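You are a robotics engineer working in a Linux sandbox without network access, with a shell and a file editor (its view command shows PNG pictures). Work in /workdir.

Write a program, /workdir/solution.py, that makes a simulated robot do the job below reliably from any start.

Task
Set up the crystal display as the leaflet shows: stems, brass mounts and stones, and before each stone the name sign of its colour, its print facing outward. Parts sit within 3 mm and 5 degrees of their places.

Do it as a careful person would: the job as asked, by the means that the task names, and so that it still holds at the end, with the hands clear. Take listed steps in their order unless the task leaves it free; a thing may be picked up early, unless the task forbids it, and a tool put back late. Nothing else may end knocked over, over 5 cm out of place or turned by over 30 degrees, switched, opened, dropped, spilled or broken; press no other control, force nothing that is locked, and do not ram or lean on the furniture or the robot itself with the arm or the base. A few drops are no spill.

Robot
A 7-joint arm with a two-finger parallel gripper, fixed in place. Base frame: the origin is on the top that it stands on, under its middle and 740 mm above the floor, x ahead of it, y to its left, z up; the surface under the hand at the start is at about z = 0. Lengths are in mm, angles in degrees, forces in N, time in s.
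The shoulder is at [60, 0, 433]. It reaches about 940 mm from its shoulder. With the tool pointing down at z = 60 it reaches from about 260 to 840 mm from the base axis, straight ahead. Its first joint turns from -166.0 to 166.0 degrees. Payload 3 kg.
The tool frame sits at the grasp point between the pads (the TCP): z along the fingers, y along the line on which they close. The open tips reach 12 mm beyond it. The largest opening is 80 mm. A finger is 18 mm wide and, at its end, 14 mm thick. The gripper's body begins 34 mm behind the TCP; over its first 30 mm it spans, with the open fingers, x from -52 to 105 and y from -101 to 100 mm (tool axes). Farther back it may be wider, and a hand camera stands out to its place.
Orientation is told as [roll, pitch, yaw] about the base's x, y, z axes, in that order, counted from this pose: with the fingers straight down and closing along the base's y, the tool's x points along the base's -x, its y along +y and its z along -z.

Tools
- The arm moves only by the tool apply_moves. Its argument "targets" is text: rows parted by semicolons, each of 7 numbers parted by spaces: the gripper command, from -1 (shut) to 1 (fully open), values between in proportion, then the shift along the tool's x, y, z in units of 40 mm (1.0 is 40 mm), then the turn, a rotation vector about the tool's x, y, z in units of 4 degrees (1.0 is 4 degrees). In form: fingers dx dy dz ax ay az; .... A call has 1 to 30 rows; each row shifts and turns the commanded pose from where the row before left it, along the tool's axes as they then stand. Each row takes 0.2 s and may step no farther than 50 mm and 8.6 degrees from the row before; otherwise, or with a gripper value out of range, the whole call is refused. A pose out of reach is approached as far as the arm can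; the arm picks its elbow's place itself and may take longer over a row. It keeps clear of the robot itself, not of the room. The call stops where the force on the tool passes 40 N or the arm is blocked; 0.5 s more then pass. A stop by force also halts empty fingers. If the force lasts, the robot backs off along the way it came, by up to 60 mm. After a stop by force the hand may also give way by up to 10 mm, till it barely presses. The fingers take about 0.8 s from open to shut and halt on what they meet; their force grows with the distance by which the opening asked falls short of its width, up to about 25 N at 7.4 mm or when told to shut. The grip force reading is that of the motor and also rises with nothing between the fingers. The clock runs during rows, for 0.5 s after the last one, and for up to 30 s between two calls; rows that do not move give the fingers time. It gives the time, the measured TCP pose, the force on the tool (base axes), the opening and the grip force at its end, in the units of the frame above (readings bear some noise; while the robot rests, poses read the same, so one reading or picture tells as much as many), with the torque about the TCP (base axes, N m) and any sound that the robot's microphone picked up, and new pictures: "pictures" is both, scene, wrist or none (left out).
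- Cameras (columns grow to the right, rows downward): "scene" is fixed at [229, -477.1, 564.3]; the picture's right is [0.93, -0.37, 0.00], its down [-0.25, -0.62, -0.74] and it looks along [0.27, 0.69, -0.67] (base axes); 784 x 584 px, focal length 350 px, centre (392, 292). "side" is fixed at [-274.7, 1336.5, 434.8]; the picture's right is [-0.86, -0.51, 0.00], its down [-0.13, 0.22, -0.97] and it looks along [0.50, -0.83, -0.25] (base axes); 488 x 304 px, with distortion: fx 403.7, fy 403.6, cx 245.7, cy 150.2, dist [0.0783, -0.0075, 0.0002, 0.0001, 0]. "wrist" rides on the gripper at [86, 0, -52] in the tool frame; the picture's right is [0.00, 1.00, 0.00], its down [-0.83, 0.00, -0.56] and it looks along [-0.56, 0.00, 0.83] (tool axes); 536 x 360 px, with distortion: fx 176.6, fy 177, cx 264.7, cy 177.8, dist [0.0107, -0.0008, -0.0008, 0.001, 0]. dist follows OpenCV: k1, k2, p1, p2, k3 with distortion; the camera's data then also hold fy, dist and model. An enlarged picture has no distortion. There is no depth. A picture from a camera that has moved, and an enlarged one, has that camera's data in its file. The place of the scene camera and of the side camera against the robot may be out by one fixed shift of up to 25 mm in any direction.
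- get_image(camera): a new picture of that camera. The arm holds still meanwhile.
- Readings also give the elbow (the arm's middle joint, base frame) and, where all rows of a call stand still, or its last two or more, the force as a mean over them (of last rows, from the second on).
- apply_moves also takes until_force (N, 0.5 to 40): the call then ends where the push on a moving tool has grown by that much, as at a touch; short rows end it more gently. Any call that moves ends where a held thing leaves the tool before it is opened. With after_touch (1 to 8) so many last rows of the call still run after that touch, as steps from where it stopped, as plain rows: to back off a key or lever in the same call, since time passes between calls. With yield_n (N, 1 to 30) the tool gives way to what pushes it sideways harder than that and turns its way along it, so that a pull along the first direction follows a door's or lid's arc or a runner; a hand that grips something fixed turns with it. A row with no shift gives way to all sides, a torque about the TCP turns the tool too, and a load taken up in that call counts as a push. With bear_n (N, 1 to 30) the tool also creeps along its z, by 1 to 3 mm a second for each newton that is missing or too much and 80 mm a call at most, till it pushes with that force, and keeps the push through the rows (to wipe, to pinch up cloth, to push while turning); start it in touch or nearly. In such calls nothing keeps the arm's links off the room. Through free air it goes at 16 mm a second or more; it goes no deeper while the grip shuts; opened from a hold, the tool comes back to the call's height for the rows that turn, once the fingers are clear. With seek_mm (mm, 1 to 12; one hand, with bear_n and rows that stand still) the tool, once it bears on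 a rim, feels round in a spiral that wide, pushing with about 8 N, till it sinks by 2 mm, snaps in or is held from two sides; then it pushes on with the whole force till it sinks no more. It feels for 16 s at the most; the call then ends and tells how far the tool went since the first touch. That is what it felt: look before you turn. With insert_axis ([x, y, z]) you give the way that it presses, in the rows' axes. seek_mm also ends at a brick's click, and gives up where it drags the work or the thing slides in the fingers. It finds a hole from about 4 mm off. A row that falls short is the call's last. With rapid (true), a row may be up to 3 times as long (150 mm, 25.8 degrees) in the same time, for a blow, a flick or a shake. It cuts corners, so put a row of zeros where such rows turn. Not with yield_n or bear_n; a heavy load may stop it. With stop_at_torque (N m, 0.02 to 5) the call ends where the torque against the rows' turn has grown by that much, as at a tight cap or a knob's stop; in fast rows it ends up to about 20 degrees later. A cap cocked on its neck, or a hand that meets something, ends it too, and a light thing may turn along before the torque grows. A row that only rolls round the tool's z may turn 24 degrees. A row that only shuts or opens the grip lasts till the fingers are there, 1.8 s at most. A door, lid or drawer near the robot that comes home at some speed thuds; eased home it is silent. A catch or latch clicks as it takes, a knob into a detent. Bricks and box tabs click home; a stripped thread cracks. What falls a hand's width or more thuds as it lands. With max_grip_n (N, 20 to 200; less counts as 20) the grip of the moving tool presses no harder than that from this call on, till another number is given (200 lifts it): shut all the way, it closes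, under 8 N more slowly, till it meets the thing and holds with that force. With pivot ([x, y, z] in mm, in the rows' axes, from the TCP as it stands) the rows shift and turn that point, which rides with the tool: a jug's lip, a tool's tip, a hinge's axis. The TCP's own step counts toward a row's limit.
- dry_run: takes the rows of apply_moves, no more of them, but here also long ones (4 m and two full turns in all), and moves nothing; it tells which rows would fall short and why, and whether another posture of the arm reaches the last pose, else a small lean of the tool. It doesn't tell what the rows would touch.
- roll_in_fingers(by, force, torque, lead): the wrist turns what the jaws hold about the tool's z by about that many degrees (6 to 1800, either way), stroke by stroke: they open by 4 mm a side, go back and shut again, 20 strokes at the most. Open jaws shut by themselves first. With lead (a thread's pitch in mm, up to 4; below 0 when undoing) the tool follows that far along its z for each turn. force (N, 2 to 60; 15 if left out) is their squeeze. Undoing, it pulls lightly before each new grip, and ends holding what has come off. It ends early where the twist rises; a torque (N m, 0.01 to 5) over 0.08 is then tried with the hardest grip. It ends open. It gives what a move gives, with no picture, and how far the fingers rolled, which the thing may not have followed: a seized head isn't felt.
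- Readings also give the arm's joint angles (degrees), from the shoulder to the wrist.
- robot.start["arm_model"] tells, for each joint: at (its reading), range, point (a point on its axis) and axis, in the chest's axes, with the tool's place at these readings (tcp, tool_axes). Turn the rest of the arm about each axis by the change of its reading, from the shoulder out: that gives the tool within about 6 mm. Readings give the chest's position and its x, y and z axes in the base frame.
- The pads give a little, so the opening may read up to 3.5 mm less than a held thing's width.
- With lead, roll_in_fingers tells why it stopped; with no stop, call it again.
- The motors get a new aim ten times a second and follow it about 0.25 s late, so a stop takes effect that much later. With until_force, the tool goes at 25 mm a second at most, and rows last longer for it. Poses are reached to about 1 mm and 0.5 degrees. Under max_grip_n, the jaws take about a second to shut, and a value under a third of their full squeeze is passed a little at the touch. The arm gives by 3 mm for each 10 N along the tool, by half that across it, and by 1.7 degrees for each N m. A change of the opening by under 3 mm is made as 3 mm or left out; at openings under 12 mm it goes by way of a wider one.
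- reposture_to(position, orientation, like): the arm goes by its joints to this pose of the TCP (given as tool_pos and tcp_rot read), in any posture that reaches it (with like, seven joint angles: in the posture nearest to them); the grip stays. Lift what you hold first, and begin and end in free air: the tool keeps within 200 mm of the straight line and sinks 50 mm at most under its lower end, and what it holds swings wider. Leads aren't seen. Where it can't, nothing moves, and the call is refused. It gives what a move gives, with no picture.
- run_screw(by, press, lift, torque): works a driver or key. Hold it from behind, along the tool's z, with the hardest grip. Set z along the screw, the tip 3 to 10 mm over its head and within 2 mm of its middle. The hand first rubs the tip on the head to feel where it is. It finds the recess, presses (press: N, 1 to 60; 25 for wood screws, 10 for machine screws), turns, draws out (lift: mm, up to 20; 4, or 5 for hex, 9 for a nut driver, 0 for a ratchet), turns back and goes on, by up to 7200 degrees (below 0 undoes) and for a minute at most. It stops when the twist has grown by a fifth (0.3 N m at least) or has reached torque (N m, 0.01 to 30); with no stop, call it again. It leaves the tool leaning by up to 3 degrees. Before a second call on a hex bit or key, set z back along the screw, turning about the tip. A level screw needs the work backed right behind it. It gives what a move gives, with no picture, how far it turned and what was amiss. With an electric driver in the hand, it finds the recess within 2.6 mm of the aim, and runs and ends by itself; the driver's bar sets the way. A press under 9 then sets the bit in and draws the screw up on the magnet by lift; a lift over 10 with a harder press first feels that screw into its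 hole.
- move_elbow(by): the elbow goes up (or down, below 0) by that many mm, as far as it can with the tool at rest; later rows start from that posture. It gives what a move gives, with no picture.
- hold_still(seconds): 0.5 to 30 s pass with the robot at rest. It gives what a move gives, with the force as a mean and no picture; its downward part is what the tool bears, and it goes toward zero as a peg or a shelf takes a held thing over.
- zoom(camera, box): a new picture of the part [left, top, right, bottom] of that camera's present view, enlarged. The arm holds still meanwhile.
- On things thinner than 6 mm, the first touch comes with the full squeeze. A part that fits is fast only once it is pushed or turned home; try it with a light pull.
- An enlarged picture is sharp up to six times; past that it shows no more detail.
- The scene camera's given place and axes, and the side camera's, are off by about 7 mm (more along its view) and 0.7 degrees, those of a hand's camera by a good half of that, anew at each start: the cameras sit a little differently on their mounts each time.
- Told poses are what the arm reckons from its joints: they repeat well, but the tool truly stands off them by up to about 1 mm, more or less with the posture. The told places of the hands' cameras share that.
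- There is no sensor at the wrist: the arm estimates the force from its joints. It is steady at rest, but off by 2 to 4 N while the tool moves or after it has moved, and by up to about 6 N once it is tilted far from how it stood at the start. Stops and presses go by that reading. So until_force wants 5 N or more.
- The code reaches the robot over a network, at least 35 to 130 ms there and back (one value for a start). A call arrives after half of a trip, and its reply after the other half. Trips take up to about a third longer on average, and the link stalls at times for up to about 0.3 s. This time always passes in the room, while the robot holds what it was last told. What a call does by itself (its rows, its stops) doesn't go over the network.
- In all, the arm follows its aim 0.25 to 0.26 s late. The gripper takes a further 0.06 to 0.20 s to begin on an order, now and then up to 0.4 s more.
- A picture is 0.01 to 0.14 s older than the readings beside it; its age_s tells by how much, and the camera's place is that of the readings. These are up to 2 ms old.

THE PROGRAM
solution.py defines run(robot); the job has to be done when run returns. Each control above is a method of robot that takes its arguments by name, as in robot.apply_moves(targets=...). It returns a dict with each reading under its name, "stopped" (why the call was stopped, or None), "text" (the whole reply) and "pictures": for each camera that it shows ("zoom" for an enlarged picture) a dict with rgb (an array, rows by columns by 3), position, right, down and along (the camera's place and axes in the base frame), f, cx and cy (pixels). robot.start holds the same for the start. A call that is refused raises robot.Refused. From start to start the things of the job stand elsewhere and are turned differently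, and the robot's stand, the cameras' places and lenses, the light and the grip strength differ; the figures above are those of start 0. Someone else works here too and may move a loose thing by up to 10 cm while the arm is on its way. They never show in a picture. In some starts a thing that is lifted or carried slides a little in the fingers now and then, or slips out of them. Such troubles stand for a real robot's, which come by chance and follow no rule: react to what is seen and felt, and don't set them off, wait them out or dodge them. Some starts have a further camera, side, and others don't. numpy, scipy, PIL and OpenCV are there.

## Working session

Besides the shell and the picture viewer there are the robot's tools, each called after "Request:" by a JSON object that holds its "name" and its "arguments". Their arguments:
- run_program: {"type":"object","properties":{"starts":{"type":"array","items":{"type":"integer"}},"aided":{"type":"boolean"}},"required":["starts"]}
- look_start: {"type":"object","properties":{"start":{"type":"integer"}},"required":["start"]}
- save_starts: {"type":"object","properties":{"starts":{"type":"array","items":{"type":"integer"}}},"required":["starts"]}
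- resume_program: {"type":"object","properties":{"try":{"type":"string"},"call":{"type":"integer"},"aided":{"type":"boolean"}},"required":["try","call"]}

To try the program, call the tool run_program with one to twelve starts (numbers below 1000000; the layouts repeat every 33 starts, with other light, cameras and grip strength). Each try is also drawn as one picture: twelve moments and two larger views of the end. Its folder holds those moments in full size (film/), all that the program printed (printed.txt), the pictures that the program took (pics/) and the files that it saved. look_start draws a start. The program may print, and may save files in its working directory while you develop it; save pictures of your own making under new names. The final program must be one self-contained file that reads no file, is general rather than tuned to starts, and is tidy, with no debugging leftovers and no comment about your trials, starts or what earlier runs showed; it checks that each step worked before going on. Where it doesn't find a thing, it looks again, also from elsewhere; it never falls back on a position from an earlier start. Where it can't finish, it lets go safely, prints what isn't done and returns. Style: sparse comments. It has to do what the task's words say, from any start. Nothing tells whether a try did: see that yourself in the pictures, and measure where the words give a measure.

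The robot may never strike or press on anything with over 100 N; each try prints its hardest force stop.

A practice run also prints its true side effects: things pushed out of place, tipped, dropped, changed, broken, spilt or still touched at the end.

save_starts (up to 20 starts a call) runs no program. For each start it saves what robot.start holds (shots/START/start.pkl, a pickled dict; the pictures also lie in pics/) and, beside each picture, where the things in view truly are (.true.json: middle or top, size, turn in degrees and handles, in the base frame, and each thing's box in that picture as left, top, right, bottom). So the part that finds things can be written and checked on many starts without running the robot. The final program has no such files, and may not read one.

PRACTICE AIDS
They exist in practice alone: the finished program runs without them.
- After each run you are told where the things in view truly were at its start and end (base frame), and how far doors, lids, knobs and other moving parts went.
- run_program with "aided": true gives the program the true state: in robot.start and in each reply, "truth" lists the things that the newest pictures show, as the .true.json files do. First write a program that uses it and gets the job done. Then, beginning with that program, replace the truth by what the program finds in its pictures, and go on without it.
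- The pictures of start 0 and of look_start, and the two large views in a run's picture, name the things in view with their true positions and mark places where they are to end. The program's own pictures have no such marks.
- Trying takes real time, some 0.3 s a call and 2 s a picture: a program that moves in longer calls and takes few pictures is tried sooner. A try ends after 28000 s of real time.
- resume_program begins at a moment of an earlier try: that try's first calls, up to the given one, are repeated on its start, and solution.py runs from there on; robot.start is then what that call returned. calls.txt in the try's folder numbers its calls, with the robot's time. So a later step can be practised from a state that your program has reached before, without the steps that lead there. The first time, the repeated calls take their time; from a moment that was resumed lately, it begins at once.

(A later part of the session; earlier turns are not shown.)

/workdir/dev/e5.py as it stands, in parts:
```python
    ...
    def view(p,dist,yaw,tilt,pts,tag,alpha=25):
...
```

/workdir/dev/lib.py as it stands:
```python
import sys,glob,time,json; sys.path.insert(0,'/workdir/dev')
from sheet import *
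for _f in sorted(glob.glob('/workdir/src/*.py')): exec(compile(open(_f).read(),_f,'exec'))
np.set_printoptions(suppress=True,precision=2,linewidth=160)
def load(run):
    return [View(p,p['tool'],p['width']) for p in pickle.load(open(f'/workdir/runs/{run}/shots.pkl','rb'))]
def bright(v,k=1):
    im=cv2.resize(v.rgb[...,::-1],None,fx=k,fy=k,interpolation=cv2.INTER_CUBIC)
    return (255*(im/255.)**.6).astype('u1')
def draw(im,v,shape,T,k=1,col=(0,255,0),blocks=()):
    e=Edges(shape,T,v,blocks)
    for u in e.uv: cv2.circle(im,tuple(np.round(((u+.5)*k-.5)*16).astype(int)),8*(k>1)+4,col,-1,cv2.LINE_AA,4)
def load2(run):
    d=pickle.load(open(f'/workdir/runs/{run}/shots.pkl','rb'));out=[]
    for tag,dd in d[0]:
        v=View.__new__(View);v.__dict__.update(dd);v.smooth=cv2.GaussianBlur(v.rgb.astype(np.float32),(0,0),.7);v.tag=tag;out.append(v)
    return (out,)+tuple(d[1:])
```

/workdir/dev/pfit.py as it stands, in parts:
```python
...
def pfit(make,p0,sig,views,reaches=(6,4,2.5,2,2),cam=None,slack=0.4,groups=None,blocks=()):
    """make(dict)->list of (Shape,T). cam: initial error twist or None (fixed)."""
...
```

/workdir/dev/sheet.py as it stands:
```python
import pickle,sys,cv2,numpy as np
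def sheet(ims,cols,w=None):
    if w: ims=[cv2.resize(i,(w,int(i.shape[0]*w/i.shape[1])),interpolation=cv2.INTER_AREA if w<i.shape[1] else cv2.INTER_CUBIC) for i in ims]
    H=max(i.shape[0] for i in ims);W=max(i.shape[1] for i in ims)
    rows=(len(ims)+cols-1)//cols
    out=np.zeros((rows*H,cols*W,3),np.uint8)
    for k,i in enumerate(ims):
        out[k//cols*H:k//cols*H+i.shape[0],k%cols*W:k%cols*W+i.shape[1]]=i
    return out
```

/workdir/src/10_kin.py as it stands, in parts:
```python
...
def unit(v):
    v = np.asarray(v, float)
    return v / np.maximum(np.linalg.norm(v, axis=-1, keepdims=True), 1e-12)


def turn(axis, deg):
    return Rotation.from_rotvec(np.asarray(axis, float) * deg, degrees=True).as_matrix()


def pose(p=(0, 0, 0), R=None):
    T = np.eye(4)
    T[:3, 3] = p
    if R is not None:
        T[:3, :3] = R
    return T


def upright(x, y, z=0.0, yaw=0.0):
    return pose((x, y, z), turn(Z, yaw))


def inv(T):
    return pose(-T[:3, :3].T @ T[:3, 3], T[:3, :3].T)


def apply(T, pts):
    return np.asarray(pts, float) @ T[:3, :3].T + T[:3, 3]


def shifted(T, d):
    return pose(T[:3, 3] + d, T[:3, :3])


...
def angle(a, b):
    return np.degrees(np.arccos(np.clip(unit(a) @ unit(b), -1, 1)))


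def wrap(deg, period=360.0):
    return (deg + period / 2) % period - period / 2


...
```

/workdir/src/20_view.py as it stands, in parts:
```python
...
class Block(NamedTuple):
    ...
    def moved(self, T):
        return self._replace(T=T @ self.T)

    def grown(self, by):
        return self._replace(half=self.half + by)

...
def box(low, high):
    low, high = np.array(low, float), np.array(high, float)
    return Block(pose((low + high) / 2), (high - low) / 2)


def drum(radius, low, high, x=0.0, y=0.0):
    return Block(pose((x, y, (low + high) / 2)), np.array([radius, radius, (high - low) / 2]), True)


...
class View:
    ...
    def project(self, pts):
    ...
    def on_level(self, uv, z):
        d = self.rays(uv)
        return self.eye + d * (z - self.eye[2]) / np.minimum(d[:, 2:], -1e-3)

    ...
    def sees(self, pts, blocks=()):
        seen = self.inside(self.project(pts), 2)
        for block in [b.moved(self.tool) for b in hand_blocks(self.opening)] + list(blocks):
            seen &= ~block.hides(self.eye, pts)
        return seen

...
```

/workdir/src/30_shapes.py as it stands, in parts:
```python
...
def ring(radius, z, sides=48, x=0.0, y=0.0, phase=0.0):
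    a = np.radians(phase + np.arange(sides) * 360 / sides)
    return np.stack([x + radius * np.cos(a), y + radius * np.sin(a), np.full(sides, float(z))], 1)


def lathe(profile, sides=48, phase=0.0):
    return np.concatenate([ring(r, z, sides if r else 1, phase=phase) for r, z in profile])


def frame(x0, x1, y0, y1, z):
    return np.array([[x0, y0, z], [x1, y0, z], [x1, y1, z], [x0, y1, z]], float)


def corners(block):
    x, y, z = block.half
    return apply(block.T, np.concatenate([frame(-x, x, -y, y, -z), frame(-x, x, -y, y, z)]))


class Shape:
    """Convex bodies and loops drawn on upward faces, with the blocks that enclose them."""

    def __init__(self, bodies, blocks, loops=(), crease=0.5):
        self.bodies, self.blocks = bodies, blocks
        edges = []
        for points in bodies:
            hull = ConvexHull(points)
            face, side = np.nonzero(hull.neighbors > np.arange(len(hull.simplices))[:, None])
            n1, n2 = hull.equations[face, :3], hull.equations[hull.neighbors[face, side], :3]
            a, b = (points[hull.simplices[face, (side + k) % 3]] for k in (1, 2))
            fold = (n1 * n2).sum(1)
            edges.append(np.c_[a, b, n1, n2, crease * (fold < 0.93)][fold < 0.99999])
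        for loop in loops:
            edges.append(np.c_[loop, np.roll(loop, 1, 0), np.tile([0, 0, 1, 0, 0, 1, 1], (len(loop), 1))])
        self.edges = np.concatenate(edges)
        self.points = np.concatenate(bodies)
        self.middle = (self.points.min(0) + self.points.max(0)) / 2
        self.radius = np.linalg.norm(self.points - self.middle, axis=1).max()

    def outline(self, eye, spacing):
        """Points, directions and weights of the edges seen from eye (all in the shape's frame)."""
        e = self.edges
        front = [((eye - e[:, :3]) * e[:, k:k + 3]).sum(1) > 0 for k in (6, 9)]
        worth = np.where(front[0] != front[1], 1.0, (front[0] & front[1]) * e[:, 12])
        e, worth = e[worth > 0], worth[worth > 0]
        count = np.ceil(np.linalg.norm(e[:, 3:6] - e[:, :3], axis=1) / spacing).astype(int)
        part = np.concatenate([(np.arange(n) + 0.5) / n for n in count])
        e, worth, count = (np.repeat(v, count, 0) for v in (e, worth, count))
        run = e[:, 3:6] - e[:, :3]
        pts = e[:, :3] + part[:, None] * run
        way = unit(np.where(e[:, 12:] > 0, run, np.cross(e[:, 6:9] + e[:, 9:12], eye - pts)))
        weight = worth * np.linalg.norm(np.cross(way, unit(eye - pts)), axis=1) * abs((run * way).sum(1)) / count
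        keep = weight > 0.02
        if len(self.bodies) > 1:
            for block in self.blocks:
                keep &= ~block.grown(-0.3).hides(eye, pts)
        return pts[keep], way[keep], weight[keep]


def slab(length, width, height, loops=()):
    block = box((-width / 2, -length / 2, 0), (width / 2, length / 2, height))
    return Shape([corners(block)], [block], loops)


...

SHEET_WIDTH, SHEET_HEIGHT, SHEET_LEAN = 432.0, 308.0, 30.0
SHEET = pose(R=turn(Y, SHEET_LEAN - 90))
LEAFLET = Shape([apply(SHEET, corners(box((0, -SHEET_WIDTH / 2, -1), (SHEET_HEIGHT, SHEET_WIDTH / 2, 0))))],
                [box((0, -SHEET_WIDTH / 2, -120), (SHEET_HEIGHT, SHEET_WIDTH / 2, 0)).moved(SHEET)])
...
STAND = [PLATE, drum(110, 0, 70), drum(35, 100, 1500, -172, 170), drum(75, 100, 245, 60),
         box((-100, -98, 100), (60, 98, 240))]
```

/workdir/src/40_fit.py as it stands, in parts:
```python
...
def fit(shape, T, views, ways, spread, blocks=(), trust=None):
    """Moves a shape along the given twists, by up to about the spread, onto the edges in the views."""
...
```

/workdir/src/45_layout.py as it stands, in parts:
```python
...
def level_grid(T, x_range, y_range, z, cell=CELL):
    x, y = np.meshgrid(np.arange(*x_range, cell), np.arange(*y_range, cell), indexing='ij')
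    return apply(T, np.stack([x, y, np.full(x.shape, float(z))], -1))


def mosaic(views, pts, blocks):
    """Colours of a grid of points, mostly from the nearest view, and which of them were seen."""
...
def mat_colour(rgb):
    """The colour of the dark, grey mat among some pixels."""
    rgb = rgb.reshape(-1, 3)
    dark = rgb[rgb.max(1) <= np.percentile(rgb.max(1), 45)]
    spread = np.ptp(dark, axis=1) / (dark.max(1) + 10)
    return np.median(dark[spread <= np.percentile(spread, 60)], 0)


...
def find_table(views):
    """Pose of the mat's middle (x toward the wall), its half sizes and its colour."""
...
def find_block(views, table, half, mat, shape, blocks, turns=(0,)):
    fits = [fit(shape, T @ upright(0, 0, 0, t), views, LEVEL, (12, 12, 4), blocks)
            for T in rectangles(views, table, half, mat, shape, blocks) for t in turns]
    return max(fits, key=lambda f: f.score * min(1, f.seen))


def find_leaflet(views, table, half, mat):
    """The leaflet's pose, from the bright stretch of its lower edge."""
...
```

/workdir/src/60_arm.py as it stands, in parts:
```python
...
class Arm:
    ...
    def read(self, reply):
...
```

View /workdir/dev/a.png

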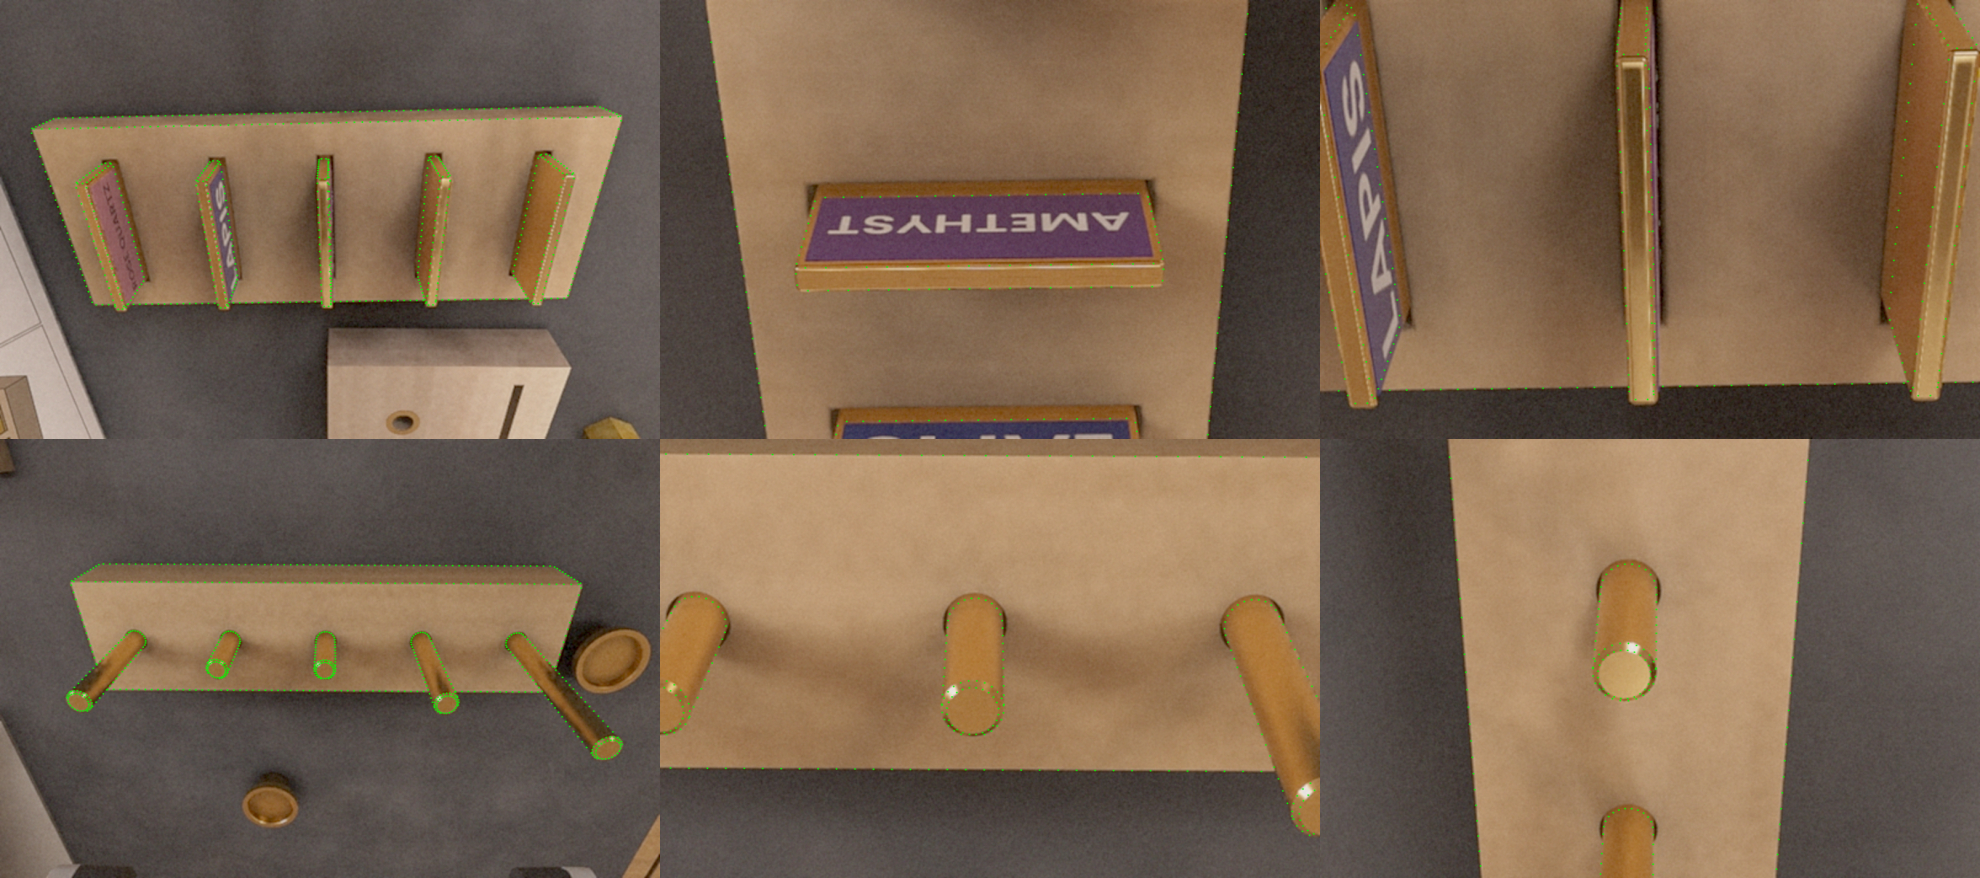

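```bash
cd /workdir
python - <<'E'
s=open('src/30_shapes.py').read()
a=s.index('class Shape:');b=s.index('def slab(')
s=s[:a]+'''class Shape:
    """Convex bodies and loops drawn on upward faces, with the blocks that enclose them."""

    def __init__(self, bodies, blocks, loops=(), crease=0.5):
        self.blocks, self.planes = blocks, []
        edges = []
        for points in bodies:
            hull = ConvexHull(points)
            face, side = np.nonzero(hull.neighbors > np.arange(len(hull.simplices))[:, None])
            n1, n2 = hull.equations[face, :3], hull.equations[hull.neighbors[face, side], :3]
            a, b = (points[hull.simplices[face, (side + k) % 3]] for k in (1, 2))
            fold = (n1 * n2).sum(1)
            edges.append(np.c_[a, b, n1, n2, crease * (fold < 0.93)][fold < 0.99999])
            self.planes.append(np.unique(hull.equations.round(5), axis=0))
        for loop in loops:
            edges.append(np.c_[loop, np.roll(loop, 1, 0), np.tile([0, 0, 1, 0, 0, 1, 1], (len(loop), 1))])
        self.edges = np.concatenate(edges)
        self.points = np.concatenate(bodies)
        self.height = self.points[:, 2].max()
        self.middle = (self.points.min(0) + self.points.max(0)) / 2
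        self.radius = np.linalg.norm(self.points - self.middle, axis=1).max()

    def hides(self, eye, pts):
        hidden = np.zeros(len(pts), bool)
        for planes in self.planes:
            slope = (pts - eye) @ planes[:, :3].T
            cut = -(planes[:, :3] @ eye + planes[:, 3] + 0.15) / np.where(abs(slope) < 1e-9, 1e-9, slope)
            near, far = np.where(slope < 0, cut, 0).max(1), np.where(slope < 0, 1, cut).min(1)
            hidden |= near < np.minimum(far, 1)
        return hidden

    def outline(self, eye, spacing):
        """Points, directions and weights of the edges seen from eye (all in the shape's frame)."""
        e = self.edges
        front = [((eye - e[:, :3]) * e[:, k:k + 3]).sum(1) > 0 for k in (6, 9)]
        worth = np.where(front[0] != front[1], 1.0, (front[0] & front[1]) * e[:, 12])
        e, worth = e[worth > 0], worth[worth > 0]
        count = np.ceil(np.linalg.norm(e[:, 3:6] - e[:, :3], axis=1) / spacing).astype(int)
        part = (np.arange(count.sum()) - np.repeat(count.cumsum() - count, count) + 0.5) / np.repeat(count, count)
        e, worth, count = (np.repeat(v, count, 0) for v in (e, worth, count))
        run = e[:, 3:6] - e[:, :3]
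        pts = e[:, :3] + part[:, None] * run
        way = unit(np.where(e[:, 12:] > 0, run, np.cross(e[:, 6:9] + e[:, 9:12], eye - pts)))
        weight = worth * np.linalg.norm(np.cross(way, unit(eye - pts)), axis=1) * abs((run * way).sum(1)) / count
        keep = weight > 0.02
        if len(self.planes) > 1:
            keep &= ~self.hides(eye, pts)
        return pts[keep], way[keep], weight[keep]


def slab(depth, length, height, loops=()):
    block = box((-depth / 2, -length / 2, 0), (depth / 2, length / 2, height))
    return Shape([corners(block)], [block], loops)


def stem_shape(length):
    return Shape([lathe([(4.2, 0), (5, 0.8), (5, length - 0.8), (4.2, length)], 32)], [drum(5, 0, length)], crease=0.3)


def prism(sides, shoulder, height):
    return Shape([lathe([(15.25, 0), (14.4, shoulder), (0, height)], sides)], [drum(15.25, 0, height)])


def egg(radius, middle, half, taper):
    a = np.radians(np.arange(-48, 90, 9.2))
    profile = np.c_[radius * np.cos(a) * (1 - taper * np.sin(a)), middle + half * np.sin(a)]
    bodies = [lathe(list(profile) + [(0, middle + half)], 40), lathe([(15.2, 0), (15.2, 6.2)], 40)]
    return Shape(bodies, [drum(radius + 0.3, 6, middle + half), drum(15.2, 0, 6)], crease=0)


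# The base's frame: x from its front to its back, y to the left, origin under the middle.
BASE_TOP = 30.0
HOLE_X, SLOT_X = 18.0, -34.0
PLACES = 62.0 * np.arange(2, -3, -1)
BASE = slab(110, 320, BASE_TOP,
            [ring(r, BASE_TOP, 24, HOLE_X, y) for y in PLACES for r in (5.2, 8.5)]
            + [frame(SLOT_X - 2.3, SLOT_X + 2.3, y - 25.3, y + 25.3, BASE_TOP) for y in PLACES])
STEM_RACK = slab(60, 250, 35)
SIGN_RACK = slab(210, 74, 18)
STEM_SEATS = [pose((0, 50 * k, 10)) for k in range(-2, 3)]
SIGN_SEATS = [pose((40 * k, 0, 10)) for k in range(-2, 3)]

'''+s[s.index('SHEET_WIDTH, SHEET_HEIGHT'):]
s+='''

class Grip(NamedTuple):
    yaws: np.ndarray
    height: float
    width: float
    cost: float = 0.0


class Kind(NamedTuple):
    """A sort of part: its shape, the turns that leave it the same, its grips and how deep it sits in its seat."""
    name: str
    shape: Shape
    turns: np.ndarray
    grips: list
    depth: float


def every(step, first=0):
    return np.arange(first, 360, step, dtype=float)


ANY = every(15)
SIGN = Kind('sign', slab(3.6, 50, 32), every(360),
            [Grip(every(180, 90), 26, 3.6), Grip(every(180, 90), 33, 3.6, 1), Grip(every(180), 27, 50, 3)], 8.0)
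STEMS = {n: Kind('stem', stem_shape(n), ANY, [Grip(ANY, n - h, 10, c) for h, c in ((22, 0), (14, 0.3), (5, 1.5))], 20.0)
         for n in (60, 90, 120)}
MOUNT = Kind('mount', Shape([lathe([(19.5, 19.5), (19.5, 25.3)]), lathe([(12, 0), (12, 19.5)])],
                            [drum(19.5, 19.5, 25.3), drum(12, 0, 19.5)], [ring(15.8, 25.3)]),
             ANY, [Grip(ANY, 22, 39)], 14.0)
STONES = {
    'purple': Kind('stone', prism(6, 47, 65), every(60), [Grip(every(60), 37, 25.4)], 6.0),
    'pink': Kind('stone', egg(21.5, 21.2, 21.5, 0), ANY, [Grip(ANY, 23, 43)], 6.0),
    'green': Kind('stone', egg(19.65, 29.1, 28, 0.16), ANY, [Grip(ANY, 28, 39.8)], 6.0),
    'blue': Kind('stone', prism(4, 57, 69), every(90), [Grip(every(90, 45), 41, 20.7)], 6.0),
    'yellow': Kind('stone', prism(6, 31, 51), every(60), [Grip(every(60), 23, 25.4)], 6.0),
}
HUES = {'purple': 285, 'pink': 345, 'green': 145, 'blue': 225, 'yellow': 46}
'''
open('src/30_shapes.py','w').write(s)
E
cd dev && cat > t5.py <<'E'
from lib import *
ims=[]
for st in (17,12,14,8,9,7):
    V=load(f'006_start{st}')[:5]
    table,half,mat=find_table(V)
    pts=level_grid(table,(-half[0]-60,half[0]+20),(-half[1]-40,half[1]+300),25,2.5)
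    rgb,seen=mosaic(V,pts,STAND)
    im=np.clip(rgb/mat*40,0,255)
    ims.append((255*(im[::-1,::-1,::-1]/255)**.7).astype('u1'));print(st,mat,half)
cv2.imwrite('a.png',sheet(ims,3))
E
python t5.py
```

```text
17 [52.25 45.3  43.09] [373.1  574.17]
12 [60.75 59.79 58.94] [371.27 571.34]
14 [46.2  42.34 39.11] [376.18 577.  ]
8 [44.64 39.82 36.89] [378. 576.]
9 [69.   63.21 65.45] [373.99 574.  ]
7 [54.27 53.18 51.39] [372.3  570.46]
```

View /workdir/dev/a.png

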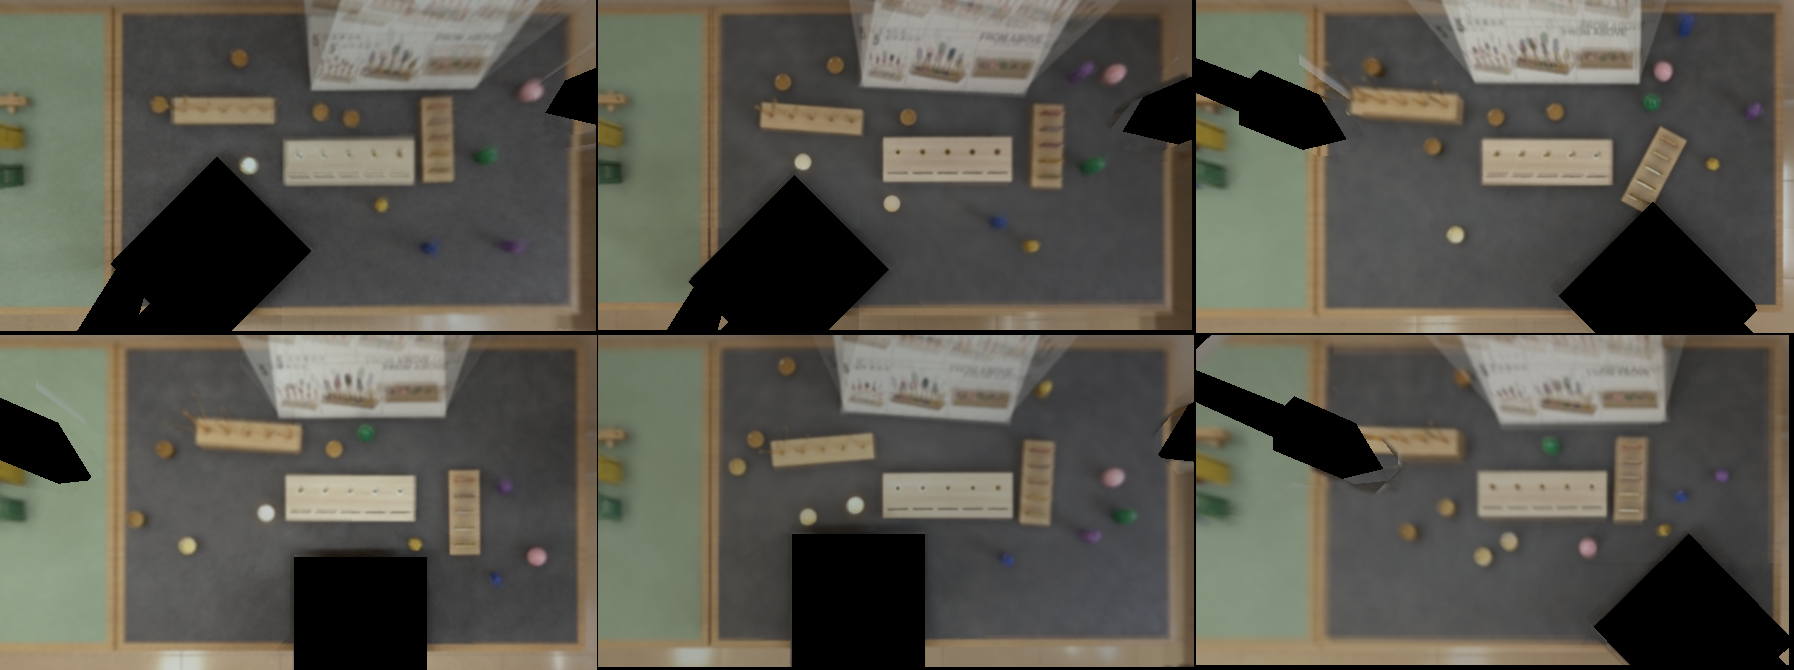

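```bash
cd /workdir
cd dev && cat > t6.py <<'E'
from lib import *
def hsv(c):
    h,s,v=cv2.cvtColor(np.float32([[c]]),cv2.COLOR_RGB2HSV)[0,0];return round(float(h)),round(float(s),2),round(float(v),1)
for st in (17,12,14,8,9,7):
    V=load(f'006_start{st}')[:5]
    table,half,mat=find_table(V)
    tr={}
    for c in ('scene','wrist','side'):
        for f in glob.glob(f'/workdir/shots/{st}/**/*{c}.true.json',recursive=True):
            for t in json.load(open(f)): tr[t['name']]=t
    if st==17: print(tr.keys(),list(tr.values())[0],list(tr.values())[-1])
E
python t6.py; ls /workdir/shots/17 /workdir/shots/17/*/
```

```text
/workdir/shots/17:
pics
start.pkl

/workdir/shots/17/pics/:
000_scene.json
000_scene.png
000_scene.true.json
000_side.json
000_side.png
000_side.true.json
000_wrist.json
000_wrist.png
000_wrist.true.jsonTraceback (most recent call last):
  File "/workdir/dev/t6.py", line 10, in <module>
    for t in json.load(open(f)): tr[t['name']]=t
                                    ~^^^^^^^^
TypeError: string indices must be integers, not 'str'
```

```bash
cd /workdir && python - <<'E'
import json
d=json.load(open('shots/17/pics/000_scene.true.json'));print(d.keys());
for k,v in d.items():
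    if isinstance(v,list):
        for t in v: print(t)
    else: print(k,v)
E
```

```text
dict_keys(['time_s', 'things'])
time_s 0.0
{'name': 'short brass stem', 'centre': [265.0, 244.0, 42.0], 'size': [10.0, 10.0, 60.0], 'yaw': -45.0, 'tilt': 0, 'foot_top_z': [12.0, 72.0], 'box': [386, 339, 392, 352]}
{'name': 'brass mount', 'centre': [179.0, 139.0, 13.0], 'size': [39.0, 39.0, 26.0], 'yaw': -124.0, 'tilt': 0, 'foot_top_z': [0.0, 26.0], 'box': [426, 307, 444, 325]}
{'name': 'purple amethyst stone', 'centre': [496.0, -474.0, 33.0], 'size': [26.0, 31.0, 66.0], 'yaw': 19.0, 'tilt': 0, 'foot_top_z': [0.0, 66.0], 'box': [358, 149, 366, 169]}
{'name': 'purple name sign', 'centre': [559.0, -155.0, 28.0], 'size': [50.0, 4.0, 34.0], 'yaw': -44.0, 'tilt': 0, 'foot_top_z': [11.0, 45.0], 'box': [310, 203, 321, 220]}
{'name': 'medium brass stem', 'centre': [194.0, 315.0, 57.0], 'size': [10.0, 10.0, 90.0], 'yaw': -45.0, 'tilt': 0, 'foot_top_z': [12.0, 102.0], 'box': [417, 375, 427, 394]}
{'name': 'brass mount', 'centre': [442.0, 37.0, 13.0], 'size': [39.0, 39.0, 26.0], 'yaw': -148.0, 'tilt': 0, 'foot_top_z': [0.0, 26.0], 'box': [327, 259, 343, 275]}
{'name': 'pink rose quartz stone', 'centre': [807.0, -234.0, 22.0], 'size': [43.0, 43.0, 44.0], 'yaw': -117.0, 'tilt': 0, 'foot_top_z': [0.0, 44.0], 'box': [243, 183, 258, 198]}
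{'name': 'pink name sign', 'centre': [614.0, -97.0, 28.0], 'size': [50.0, 4.0, 34.0], 'yaw': -44.0, 'tilt': 0, 'foot_top_z': [11.0, 45.0], 'box': [285, 213, 296, 230]}
{'name': 'long brass stem', 'centre': [159.0, 350.0, 72.0], 'size': [10.0, 10.0, 120.0], 'yaw': -45.0, 'tilt': 0, 'foot_top_z': [12.0, 132.0], 'box': [435, 395, 451, 418]}
{'name': 'brass mount', 'centre': [399.0, 103.0, 13.0], 'size': [39.0, 39.0, 26.0], 'yaw': 58.0, 'tilt': 0, 'foot_top_z': [0.0, 26.0], 'box': [336, 281, 352, 298]}
{'name': 'green malachite stone', 'centre': [610.0, -268.0, 29.0], 'size': [40.0, 40.0, 58.0], 'yaw': -10.0, 'tilt': 0, 'foot_top_z': [0.0, 58.0], 'box': [306, 180, 319, 199]}
{'name': 'green name sign', 'centre': [503.0, -213.0, 28.0], 'size': [50.0, 4.0, 34.0], 'yaw': -44.0, 'tilt': 0, 'foot_top_z': [11.0, 45.0], 'box': [334, 194, 344, 209]}
{'name': 'medium brass stem', 'centre': [301.0, 209.0, 57.0], 'size': [10.0, 10.0, 90.0], 'yaw': -45.0, 'tilt': 0, 'foot_top_z': [12.0, 102.0], 'box': [371, 312, 378, 333]}
{'name': 'brass mount', 'centre': [351.0, 344.0, 13.0], 'size': [39.0, 39.0, 26.0], 'yaw': -116.0, 'tilt': 0, 'foot_top_z': [0.0, 26.0], 'box': [323, 383, 345, 405]}
{'name': 'blue lapis stone', 'centre': [346.0, -330.0, 35.0], 'size': [31.0, 31.0, 70.0], 'yaw': -36.0, 'tilt': 0, 'foot_top_z': [0.0, 70.0], 'box': [392, 175, 399, 196]}
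{'name': 'blue name sign', 'centre': [586.0, -126.0, 28.0], 'size': [50.0, 4.0, 34.0], 'yaw': -44.0, 'tilt': 0, 'foot_top_z': [11.0, 45.0], 'box': [298, 208, 308, 225]}
```

```bash
cd /workdir && python - <<'E'
s=open('src/30_shapes.py').read()
s=s.replace("        self.blocks, self.planes = blocks, []\n","        self.bodies, self.blocks, self.planes = bodies, blocks, []\n")
s=s.replace("HUES = {'purple': 285, 'pink': 345, 'green': 145, 'blue': 225, 'yellow': 46}\n","HUES = {'purple': 283, 'pink': 345, 'green': 145, 'blue': 225, 'yellow': 42}\n")
open('src/30_shapes.py','w').write(s)
E
cat > src/47_scene.py <<'E'


# ---------------------------------------------------------------- what stands where

class Thing:
    """A shape at a pose, which is counted from its holder if it sits in one."""

    def __init__(self, shape, T, kind=None, colour=None, holder=None):
        self.shape, self.kind, self.colour = shape, kind, colour
        self.holder, self.local = holder, T

    @property
    def T(self):
        return self.holder.T @ self.local if self.holder else self.local

    @T.setter
    def T(self, T):
        self.local = inv(self.holder.T) @ T if self.holder else T

    @property
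    def blocks(self):
        return [b.moved(self.T) for b in self.shape.blocks]

    @property
    def points(self):
        return apply(self.T, self.shape.points)

    @property
    def middle(self):
        return apply(self.T, self.shape.middle)

    def __str__(self):
        size = '%d mm ' % self.shape.height if self.kind.name == 'stem' else ''
        return size + (self.colour + ' ' if self.colour else '') + self.kind.name


def hue_and_chroma(rgb, grey):
    level = np.float32((rgb + 6) / (grey + 6))
    hue = cv2.cvtColor(level.reshape(-1, 1, 3), cv2.COLOR_RGB2HSV)[:, 0, 0].reshape(level.shape[:-1])
    return hue, np.ptp(np.log(level), axis=-1)


def hue_misses(hue):
    return abs(wrap(np.asarray(hue)[..., None] - np.array(list(HUES.values()))))


def silhouette(shape, T, view, corner=(0, 0), size=None):
    mask = np.zeros((view.size if size is None else size)[::-1], np.uint8)
    for body in shape.bodies:
        uv = np.int32(8 * (view.project(apply(T, body)) - corner))
        cv2.fillConvexPoly(mask, cv2.convexHull(uv), 1, shift=3)
    return mask > 0


def rests(kind):
    """The poses in which a part can lie still on a flat top."""
    azimuth = kind.grips[0].yaws[0] + 90
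    tilts, centre = np.arange(0, 181, 1.0), kind.shape.points.mean(0)
    leans = [turn(Y, t) @ turn(Z, -azimuth) for t in tilts]
    height = np.array([-((kind.shape.points - centre) @ R[2]).min() for R in leans])
    stable = np.nonzero(height == ndimage.minimum_filter1d(height, 61, mode='mirror'))[0]
    return [pose((0, 0, -(kind.shape.points @ leans[i][2]).min()), leans[i]) for i in stable]


def ways_in(axes, T, picks):
    """Twists of a thing at T that shift it along, or turn it about, the axes of another frame."""
    rel = inv(axes) @ T
    R, p = rel[:3, :3], rel[:3, 3]
    ways = np.block([[R, np.zeros((3, 3))], [np.radians(np.cross(np.eye(3), p)) @ R, R]])
    return ways[picks]


def level_ways(shape, T):
    return ways_in(pose(apply(T, shape.middle)), T, [0, 1, 5])


class Blob(NamedTuple):
    view: View
    mask: np.ndarray
    free: np.ndarray
    colour: str
    uv: np.ndarray
    grain: float

    def overlap(self, shape, T):
        reach = int(95 / self.grain)
        low = np.maximum(self.uv.astype(int) - reach, 0)
        high = np.minimum(self.uv.astype(int) + reach, self.view.size)
        cut = np.s_[low[1]:high[1], low[0]:high[0]]
        drawn = silhouette(shape, T, self.view, low, high - low) & self.free[cut]
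        return (drawn & self.mask[cut]).sum() / (drawn | self.mask[cut]).sum()


class Scene:
    """The table with its fixed things and the parts found so far."""

    def __init__(self, views):
        self.table, self.half, self.mat = find_table(views)
        self.leaflet = Thing(LEAFLET, find_leaflet(views, self.table, self.half, self.mat).T)
        self.things, self.parts = [self.leaflet], []
        self.room = [box((-3000, -3000, -100), (3000, 3000, 0)),
                     box((self.half[0] + 15, -2000, 0), (2000, 2000, 2000)).moved(self.table)]
        for shape, turns in ((BASE, (0, 180)), (STEM_RACK, (0,)), (SIGN_RACK, (0,))):
            blocks = [b.grown(3) for b in self.blocks()]
            self.things.append(Thing(shape, find_block(views, self.table, self.half, self.mat, shape, blocks, turns).T))
        self.base, self.stem_rack, self.sign_rack = self.things[1:]

    def blocks(self, *without):
        return STAND + [b for t in self.things + self.parts if t not in without for b in t.blocks]

    def on_mat(self, pts, border=0.0):
        return (abs(apply(inv(self.table), pts)[..., :2]) < self.half - border).all(-1)

    def blobs(self, view):
        """Patches on the mat that no known thing accounts for."""
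        u, v = np.meshgrid(*[np.arange(0, n, 2) + 0.5 for n in view.size])
        ground = view.on_level(np.c_[u.ravel(), v.ravel()], 0)
        free = self.on_mat(ground, 3)
        free[free] = view.sees(ground[free], [b.grown(3.5) for b in self.blocks()])
        free = free.reshape(u.shape).repeat(2, 0).repeat(2, 1)[:view.size[1], :view.size[0]]
        if free.sum() < 400:
            return []
        grey = mat_colour(view.smooth[free])
        hue, chroma = hue_and_chroma(view.smooth, grey)
        bright = ((view.smooth + 6) / (grey + 6)).min(-1) > 2.3
        names = list(HUES)
        which = np.where(chroma > 0.2, hue_misses(hue).argmin(-1), names.index('yellow'))
        found = []
        for k, colour in enumerate(names):
            mask = ndimage.binary_opening(free & ((chroma > 0.33) | bright) & (which == k), np.ones((2, 2)))
            count, labels, stats, middles = cv2.connectedComponentsWithStats(np.uint8(ndimage.binary_fill_holes(mask)))
            for i in range(1, count):
                grain = np.linalg.norm(view.on_level(middles[i], 20) - view.eye) / view.focal[0]
                if stats[i, cv2.CC_STAT_AREA] > max(12, 260 / grain ** 2):
                    found.append(Blob(view, labels == i, free, colour, middles[i], grain))
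        return found

    def explain(self, blob, views, wanted, lying):
        """The wanted part, as a thing, that fits a blob best, with the score of that fit."""
        guesses = []
        for kind, colour in wanted:
            brass = kind.name != 'stone'
            if blob.colour == colour or (blob.colour == 'yellow' and brass):
                for rest in rests(kind) if lying else [np.eye(4)]:
                    stands = abs(rest[2, 2]) > 0.99
                    period = 360 / len(kind.turns) if stands else 360
                    tries = []
                    for yaw in np.arange(0, period, 15):
                        T = upright(0, 0, 0, yaw) @ rest
                        middle = apply(T, kind.shape.middle)
                        T = shifted(T, blob.view.on_level(blob.uv, middle[2])[0] - middle)
                        tries.append((blob.overlap(kind.shape, T), Thing(kind.shape, T, kind, colour)))
                    guesses.append(max(tries, key=lambda t: t[0]))
        best = 0.0, None
        for _, thing in sorted(guesses, key=lambda g: -g[0])[:3]:
            near = sorted(views, key=lambda v: np.linalg.norm(v.eye - thing.middle) / v.focal[0])
            near = [v for v in near if v.sees(thing.middle[None], self.blocks())[0]][:3] or [blob.view]
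            found = fit(thing.shape, thing.T, near, level_ways(thing.shape, thing.T), (12, 12, 12), self.blocks())
            thing.T = found.T
            best = max(best, (found.score * blob.overlap(thing.shape, found.T), thing), key=lambda b: b[0])
        return best
E
cd dev && cat > t6.py <<'E'
from lib import *
def truth(st):
    tr={}
    for f in glob.glob(f'/workdir/shots/{st}/pics/*.true.json'):
        for t in json.load(open(f))['things']: tr[tuple(t['centre'])]=t
    return list(tr.values())
if __name__=='__main__':
  for k in [SIGN,STEMS[60],MOUNT]+list(STONES.values()): print(k.name,[(round(angle(r[:3,2],Z)),round(r[2,3],1)) for r in rests(k)])
  for st in (17,12,14,8,9,7):
    V=load(f'006_start{st}')[:5];t=time.time()
    S=Scene(V);print(st,time.time()-t)
    for seat in STEM_SEATS: S.parts.append(Thing(STEMS[120].shape,seat,STEMS[120],None,S.stem_rack))
    for seat in SIGN_SEATS: S.parts.append(Thing(SIGN.shape,seat,SIGN,None,S.sign_rack))
    B=sorted([b for v in V for b in S.blobs(v)],key=lambda b:b.grain);tr=truth(st)
    for b in B:
        if any(k.grown(4).hides(b.view.eye,b.view.on_level(b.uv,0))[0] for k in S.blocks()): continue
        sc,th=S.explain(b,V,[(MOUNT,None)]+[(k,c) for c,k in STONES.items()],False)
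        n=min(tr,key=lambda t:np.hypot(*(t['centre'][:2]-th.T[:2,3])))
        hue,ch=hue_and_chroma(np.median(b.view.smooth[b.mask],0),S.mat)
        print('  ',b.colour,'g%.1f'%b.grain,'h%d c%.2f'%(hue,ch),'%.2f'%sc,th,th.T[:2,3].round(),'|',n['name'][:12],(th.T[:2,3]-n['centre'][:2]).round())
        if sc>.2: S.parts.append(th)
    print(time.time()-t)
E
python t6.py
```

```text
sign [(90, np.float64(1.8))]
stem [(90, np.float64(5.0))]
mount [(0, np.float64(-0.0)), (69, np.float64(11.2)), (180, np.float64(25.3))]
stone [(0, np.float64(-0.0)), (91, np.float64(13.3))]
stone [(0, np.float64(-0.0)), (175, np.float64(42.6))]
stone [(0, np.float64(-0.0)), (110, np.float64(29.6))]
stone [(0, np.float64(-0.0)), (91, np.float64(11.2))]
stone [(0, np.float64(-0.0)), (91, np.float64(13.2))]
17 3.8565380573272705
   yellow g3.0 h99 c0.09 0.50 mount [175. 137.] | brass mount [-4. -2.]
   yellow g3.0 h40 c0.94 0.36 mount [ 344. -166.] | blue lapis s [ -2. 164.]
   yellow g3.1 h31 c0.96 0.46 mount [439.  39.] | brass mount [-3.  2.]
   yellow g3.1 h32 c0.99 0.46 mount [396. 107.] | brass mount [-3.  4.]
   yellow g3.1 h34 c0.94 0.51 mount [125. 403.] | long brass s [-34.  53.]
   blue g3.2 h225 c0.75 0.45 blue stone [ 347. -327.] | blue lapis s [1. 3.]
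   yellow g3.2 h33 c1.00 0.43 mount [348. 345.] | brass mount [-3.  1.]
   green g3.7 h136 c0.76 0.45 green stone [ 609. -265.] | green malach [-1.  3.]
   purple g3.7 h277 c0.53 0.35 purple stone [ 496. -472.] | purple ameth [0. 2.]
   yellow g4.0 h41 c0.27 0.14 yellow stone [ 498. -101.] | purple name  [-61.  54.]
   pink g4.3 h358 c0.36 0.34 pink stone [ 804. -234.] | pink rose qu [-3.  0.]
5.198934316635132
12 3.8402044773101807
   yellow g3.0 h76 c0.04 0.63 mount [255. -13.] | brass mount [-0.  2.]
   yellow g3.0 h118 c0.01 0.55 mount [171. 218.] | brass mount [-2.  1.]
   yellow g3.1 h32 c0.98 0.62 mount [437. 111.] | brass mount [-2.  2.]
   blue g3.1 h225 c0.74 0.58 blue stone [ 409. -233.] | blue lapis s [0. 2.]
   yellow g3.2 h35 c1.00 0.60 mount [278. 395.] | brass mount [-2.  1.]
   yellow g3.2 h33 c0.98 0.61 mount [401. 332.] | brass mount [121. -62.]
   yellow g3.3 h35 c0.82 0.54 yellow stone [ 428. -337.] | blue lapis s [  19. -102.]
   green g3.9 h140 c0.79 0.53 green stone [ 675. -300.] | green malach [-5.  4.]
   yellow g4.0 h37 c0.07 0.19 yellow stone [684. -24.] | pink name si [-15. 114.]
   purple g4.2 h281 c0.43 0.50 purple stone [ 818. -116.] | purple ameth [-5.  4.]
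   yellow g4.4 h34 c0.66 0.26 yellow stone [ 624. -234.] | green name s [42. 13.]
   pink g4.5 h2 c0.43 0.48 pink stone [ 879. -177.] | pink rose qu [-7.  5.]
   yellow g4.7 h31 c0.37 0.13 yellow stone [ 684. -177.] | blue name si [ 14. -12.]
5.4472010135650635
14 3.814768075942993
   yellow g3.0 h37 c0.97 0.49 yellow stone [  92. -296.] | pink name si [-117.  -38.]
   green g3.1 h140 c0.72 0.53 green stone [ 310. -297.] | green malach [1. 0.]
   yellow g3.2 h32 c1.04 0.53 mount [ 464. -109.] | brass mount [1. 1.]
   yellow g3.2 h63 c0.28 0.57 mount [424. 284.] | brass mount [1. 0.]
   purple g3.2 h273 c0.48 0.49 purple stone [ 115. -459.] | purple ameth [1. 1.]
   pink g3.2 h358 c0.34 0.51 pink stone [ 345. -373.] | pink rose qu [1. 0.]
   yellow g3.3 h33 c0.91 0.54 mount [561.   6.] | brass mount [3. 1.]
   blue g3.6 h227 c0.90 0.47 blue stone [ 382. -492.] | blue lapis s [-1. -2.]
   yellow g3.6 h32 c0.76 0.58 mount [621. 171.] | brass mount [4. 4.]
   yellow g4.4 h30 c0.89 0.58 mount [871. 137.] | long brass s [ 64. -68.]
   yellow g4.4 h32 c0.48 0.37 mount [718. 148.] | short brass  [23. 42.]
   yellow g4.8 h211 c0.04 0.33 yellow stone [892. 237.] | long brass s [85. 32.]
   yellow g4.8 h32 c0.50 0.13 mount [803. 223.] | long brass s [-4. 18.]
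   yellow g5.2 h36 c0.45 0.11 mount [856. 255.] | long brass s [49. 50.]
5.4549548625946045
8 3.8324577808380127
   blue g3.0 h231 c0.66 0.58 blue stone [  79. -293.] | blue lapis s [-1. -1.]
   yellow g3.0 h179 c0.07 0.44 mount [244. 279.] | brass mount [ 2. -1.]
   yellow g3.1 h41 c0.96 0.47 yellow stone [164. -93.] | green name s [ -1. 124.]
   green g3.1 h133 c0.66 0.53 green stone [443.  32.] | green malach [2. 1.]
   yellow g3.1 h39 c0.80 0.47 mount [403. 111.] | brass mount [1. 1.]
   purple g3.1 h275 c0.43 0.34 purple stone [ 308. -316.] | purple ameth [ 0. -1.]
   pink g3.1 h1 c0.40 0.54 pink stone [ 133. -399.] | pink rose qu [-2. -3.]
   yellow g3.2 h33 c0.42 0.19 mount [135.  65.] | brass mount [-107. -215.]
   yellow g3.2 h34 c0.40 0.16 mount [135. 123.] | brass mount [-107. -157.]
   yellow g3.3 h45 c0.61 0.57 mount [159. 478.] | brass mount [-1.  3.]
   yellow g3.7 h36 c0.44 0.31 mount [441. 207.] | medium brass [ 14. -13.]
   yellow g3.7 h33 c0.88 0.49 mount [226. 607.] | brass mount [ 66. 132.]
   yellow g3.7 h33 c0.84 0.56 mount [402. 535.] | brass mount [3. 4.]
   yellow g3.7 h34 c0.47 0.18 mount [424. 388.] | medium brass [-12.  18.]
5.503873586654663
9 3.9222819805145264
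   blue g3.0 h231 c0.71 0.38 blue stone [  72. -324.] | blue lapis s [ 2. -0.]
   yellow g3.0 h66 c0.20 0.47 mount [178. 168.] | brass mount [1. 1.]
   yellow g3.1 h56 c0.34 0.45 mount [207.  51.] | brass mount [1. 2.]
   yellow g3.1 h41 c0.75 0.58 mount [304. 347.] | brass mount [-69.  48.]
   yellow g3.1 h35 c0.90 0.59 mount [373. 301.] | brass mount [-0.  2.]
   yellow g3.3 h36 c0.34 0.02 mount [239.  70.] | brass mount [33. 21.]
   purple g3.4 h276 c0.48 0.34 purple stone [ 130. -533.] | purple ameth [1. 2.]
   yellow g3.5 h30 c0.94 0.58 mount [555. 223.] | brass mount [-1.  2.]
   yellow g3.6 h42 c0.67 0.57 yellow stone [ 500. -425.] | pink name si [156. -14.]
   green g3.7 h140 c0.73 0.54 green stone [ 180. -619.] | green malach [1. 3.]
   pink g3.7 h2 c0.33 0.45 pink stone [ 277. -597.] | pink rose qu [ 1. -0.]
5.309754371643066
7 3.757082939147949
   blue g3.0 h228 c0.84 0.41 blue stone [ 213. -175.] | blue lapis s [3. 1.]
   pink g3.0 h353 c0.32 0.46 pink stone [288.  79.] | pink rose qu [3. 2.]
   yellow g3.0 h35 c0.90 0.41 yellow stone [182. -86.] | blue lapis s [-28.  90.]
   purple g3.1 h275 c0.47 0.30 purple stone [ 181. -275.] | purple ameth [6. 8.]
   yellow g3.2 h40 c0.61 0.53 mount [433. 212.] | brass mount [-4.  5.]
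   yellow g3.2 h31 c0.55 0.12 yellow stone [272. -43.] | green name s [-4. 18.]
   green g3.2 h133 c0.70 0.43 green stone [533. -32.] | green malach [3. 4.]
   yellow g3.3 h48 c0.47 0.49 mount [453. 285.] | brass mount [-4.  5.]
   yellow g3.6 h31 c0.86 0.53 mount [601. 264.] | brass mount [ -34. -107.]
   yellow g3.7 h31 c0.50 0.03 yellow stone [426. 129.] | brass mount [-11. -78.]
   yellow g3.8 h44 c0.09 0.06 mount [ 509. -154.] | green malach [ -21. -118.]
   yellow g3.8 h45 c0.08 0.03 yellow stone [578. -51.] | green malach [ 48. -15.]
   yellow g3.9 h29 c0.55 0.04 mount [ 137. -406.] | purple ameth [ -38. -123.]
   yellow g3.9 h32 c0.76 0.50 mount [626. 375.] | brass mount [-9.  4.]
   yellow g3.9 h30 c0.56 0.04 mount [ 161. -429.] | purple ameth [ -14. -146.]
   yellow g4.0 h28 c0.55 0.04 yellow stone [ 190. -460.] | purple ameth [  15. -177.]
   yellow g4.0 h30 c0.53 0.11 mount [725. 202.] | short brass  [-27.  26.]
   yellow g4.1 h30 c0.91 0.48 mount [808.   8.] | brass mount [-5.  9.]
   yellow g4.1 h30 c0.55 0.05 mount [ 232. -498.] | purple ameth [  57. -215.]
   yellow g4.1 h30 c0.53 0.17 mount [769. 241.] | medium brass [-55.  -4.]
   yellow g4.2 h29 c0.57 0.05 mount [ 270. -535.] | purple ameth [  95. -252.]
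   yellow g4.4 h28 c0.56 0.07 mount [ 315. -578.] | purple ameth [ 140. -295.]
   yellow g4.5 h35 c0.40 0.25 yellow stone [740. 130.] | medium brass [ 24. -11.]
   yellow g4.7 h31 c0.71 0.07 yellow stone [712. 204.] | short brass  [-40.  28.]
   yellow g5.5 h31 c0.50 0.15 mount [870. 443.] | long brass s [ 11. 163.]
6.441134452819824
```

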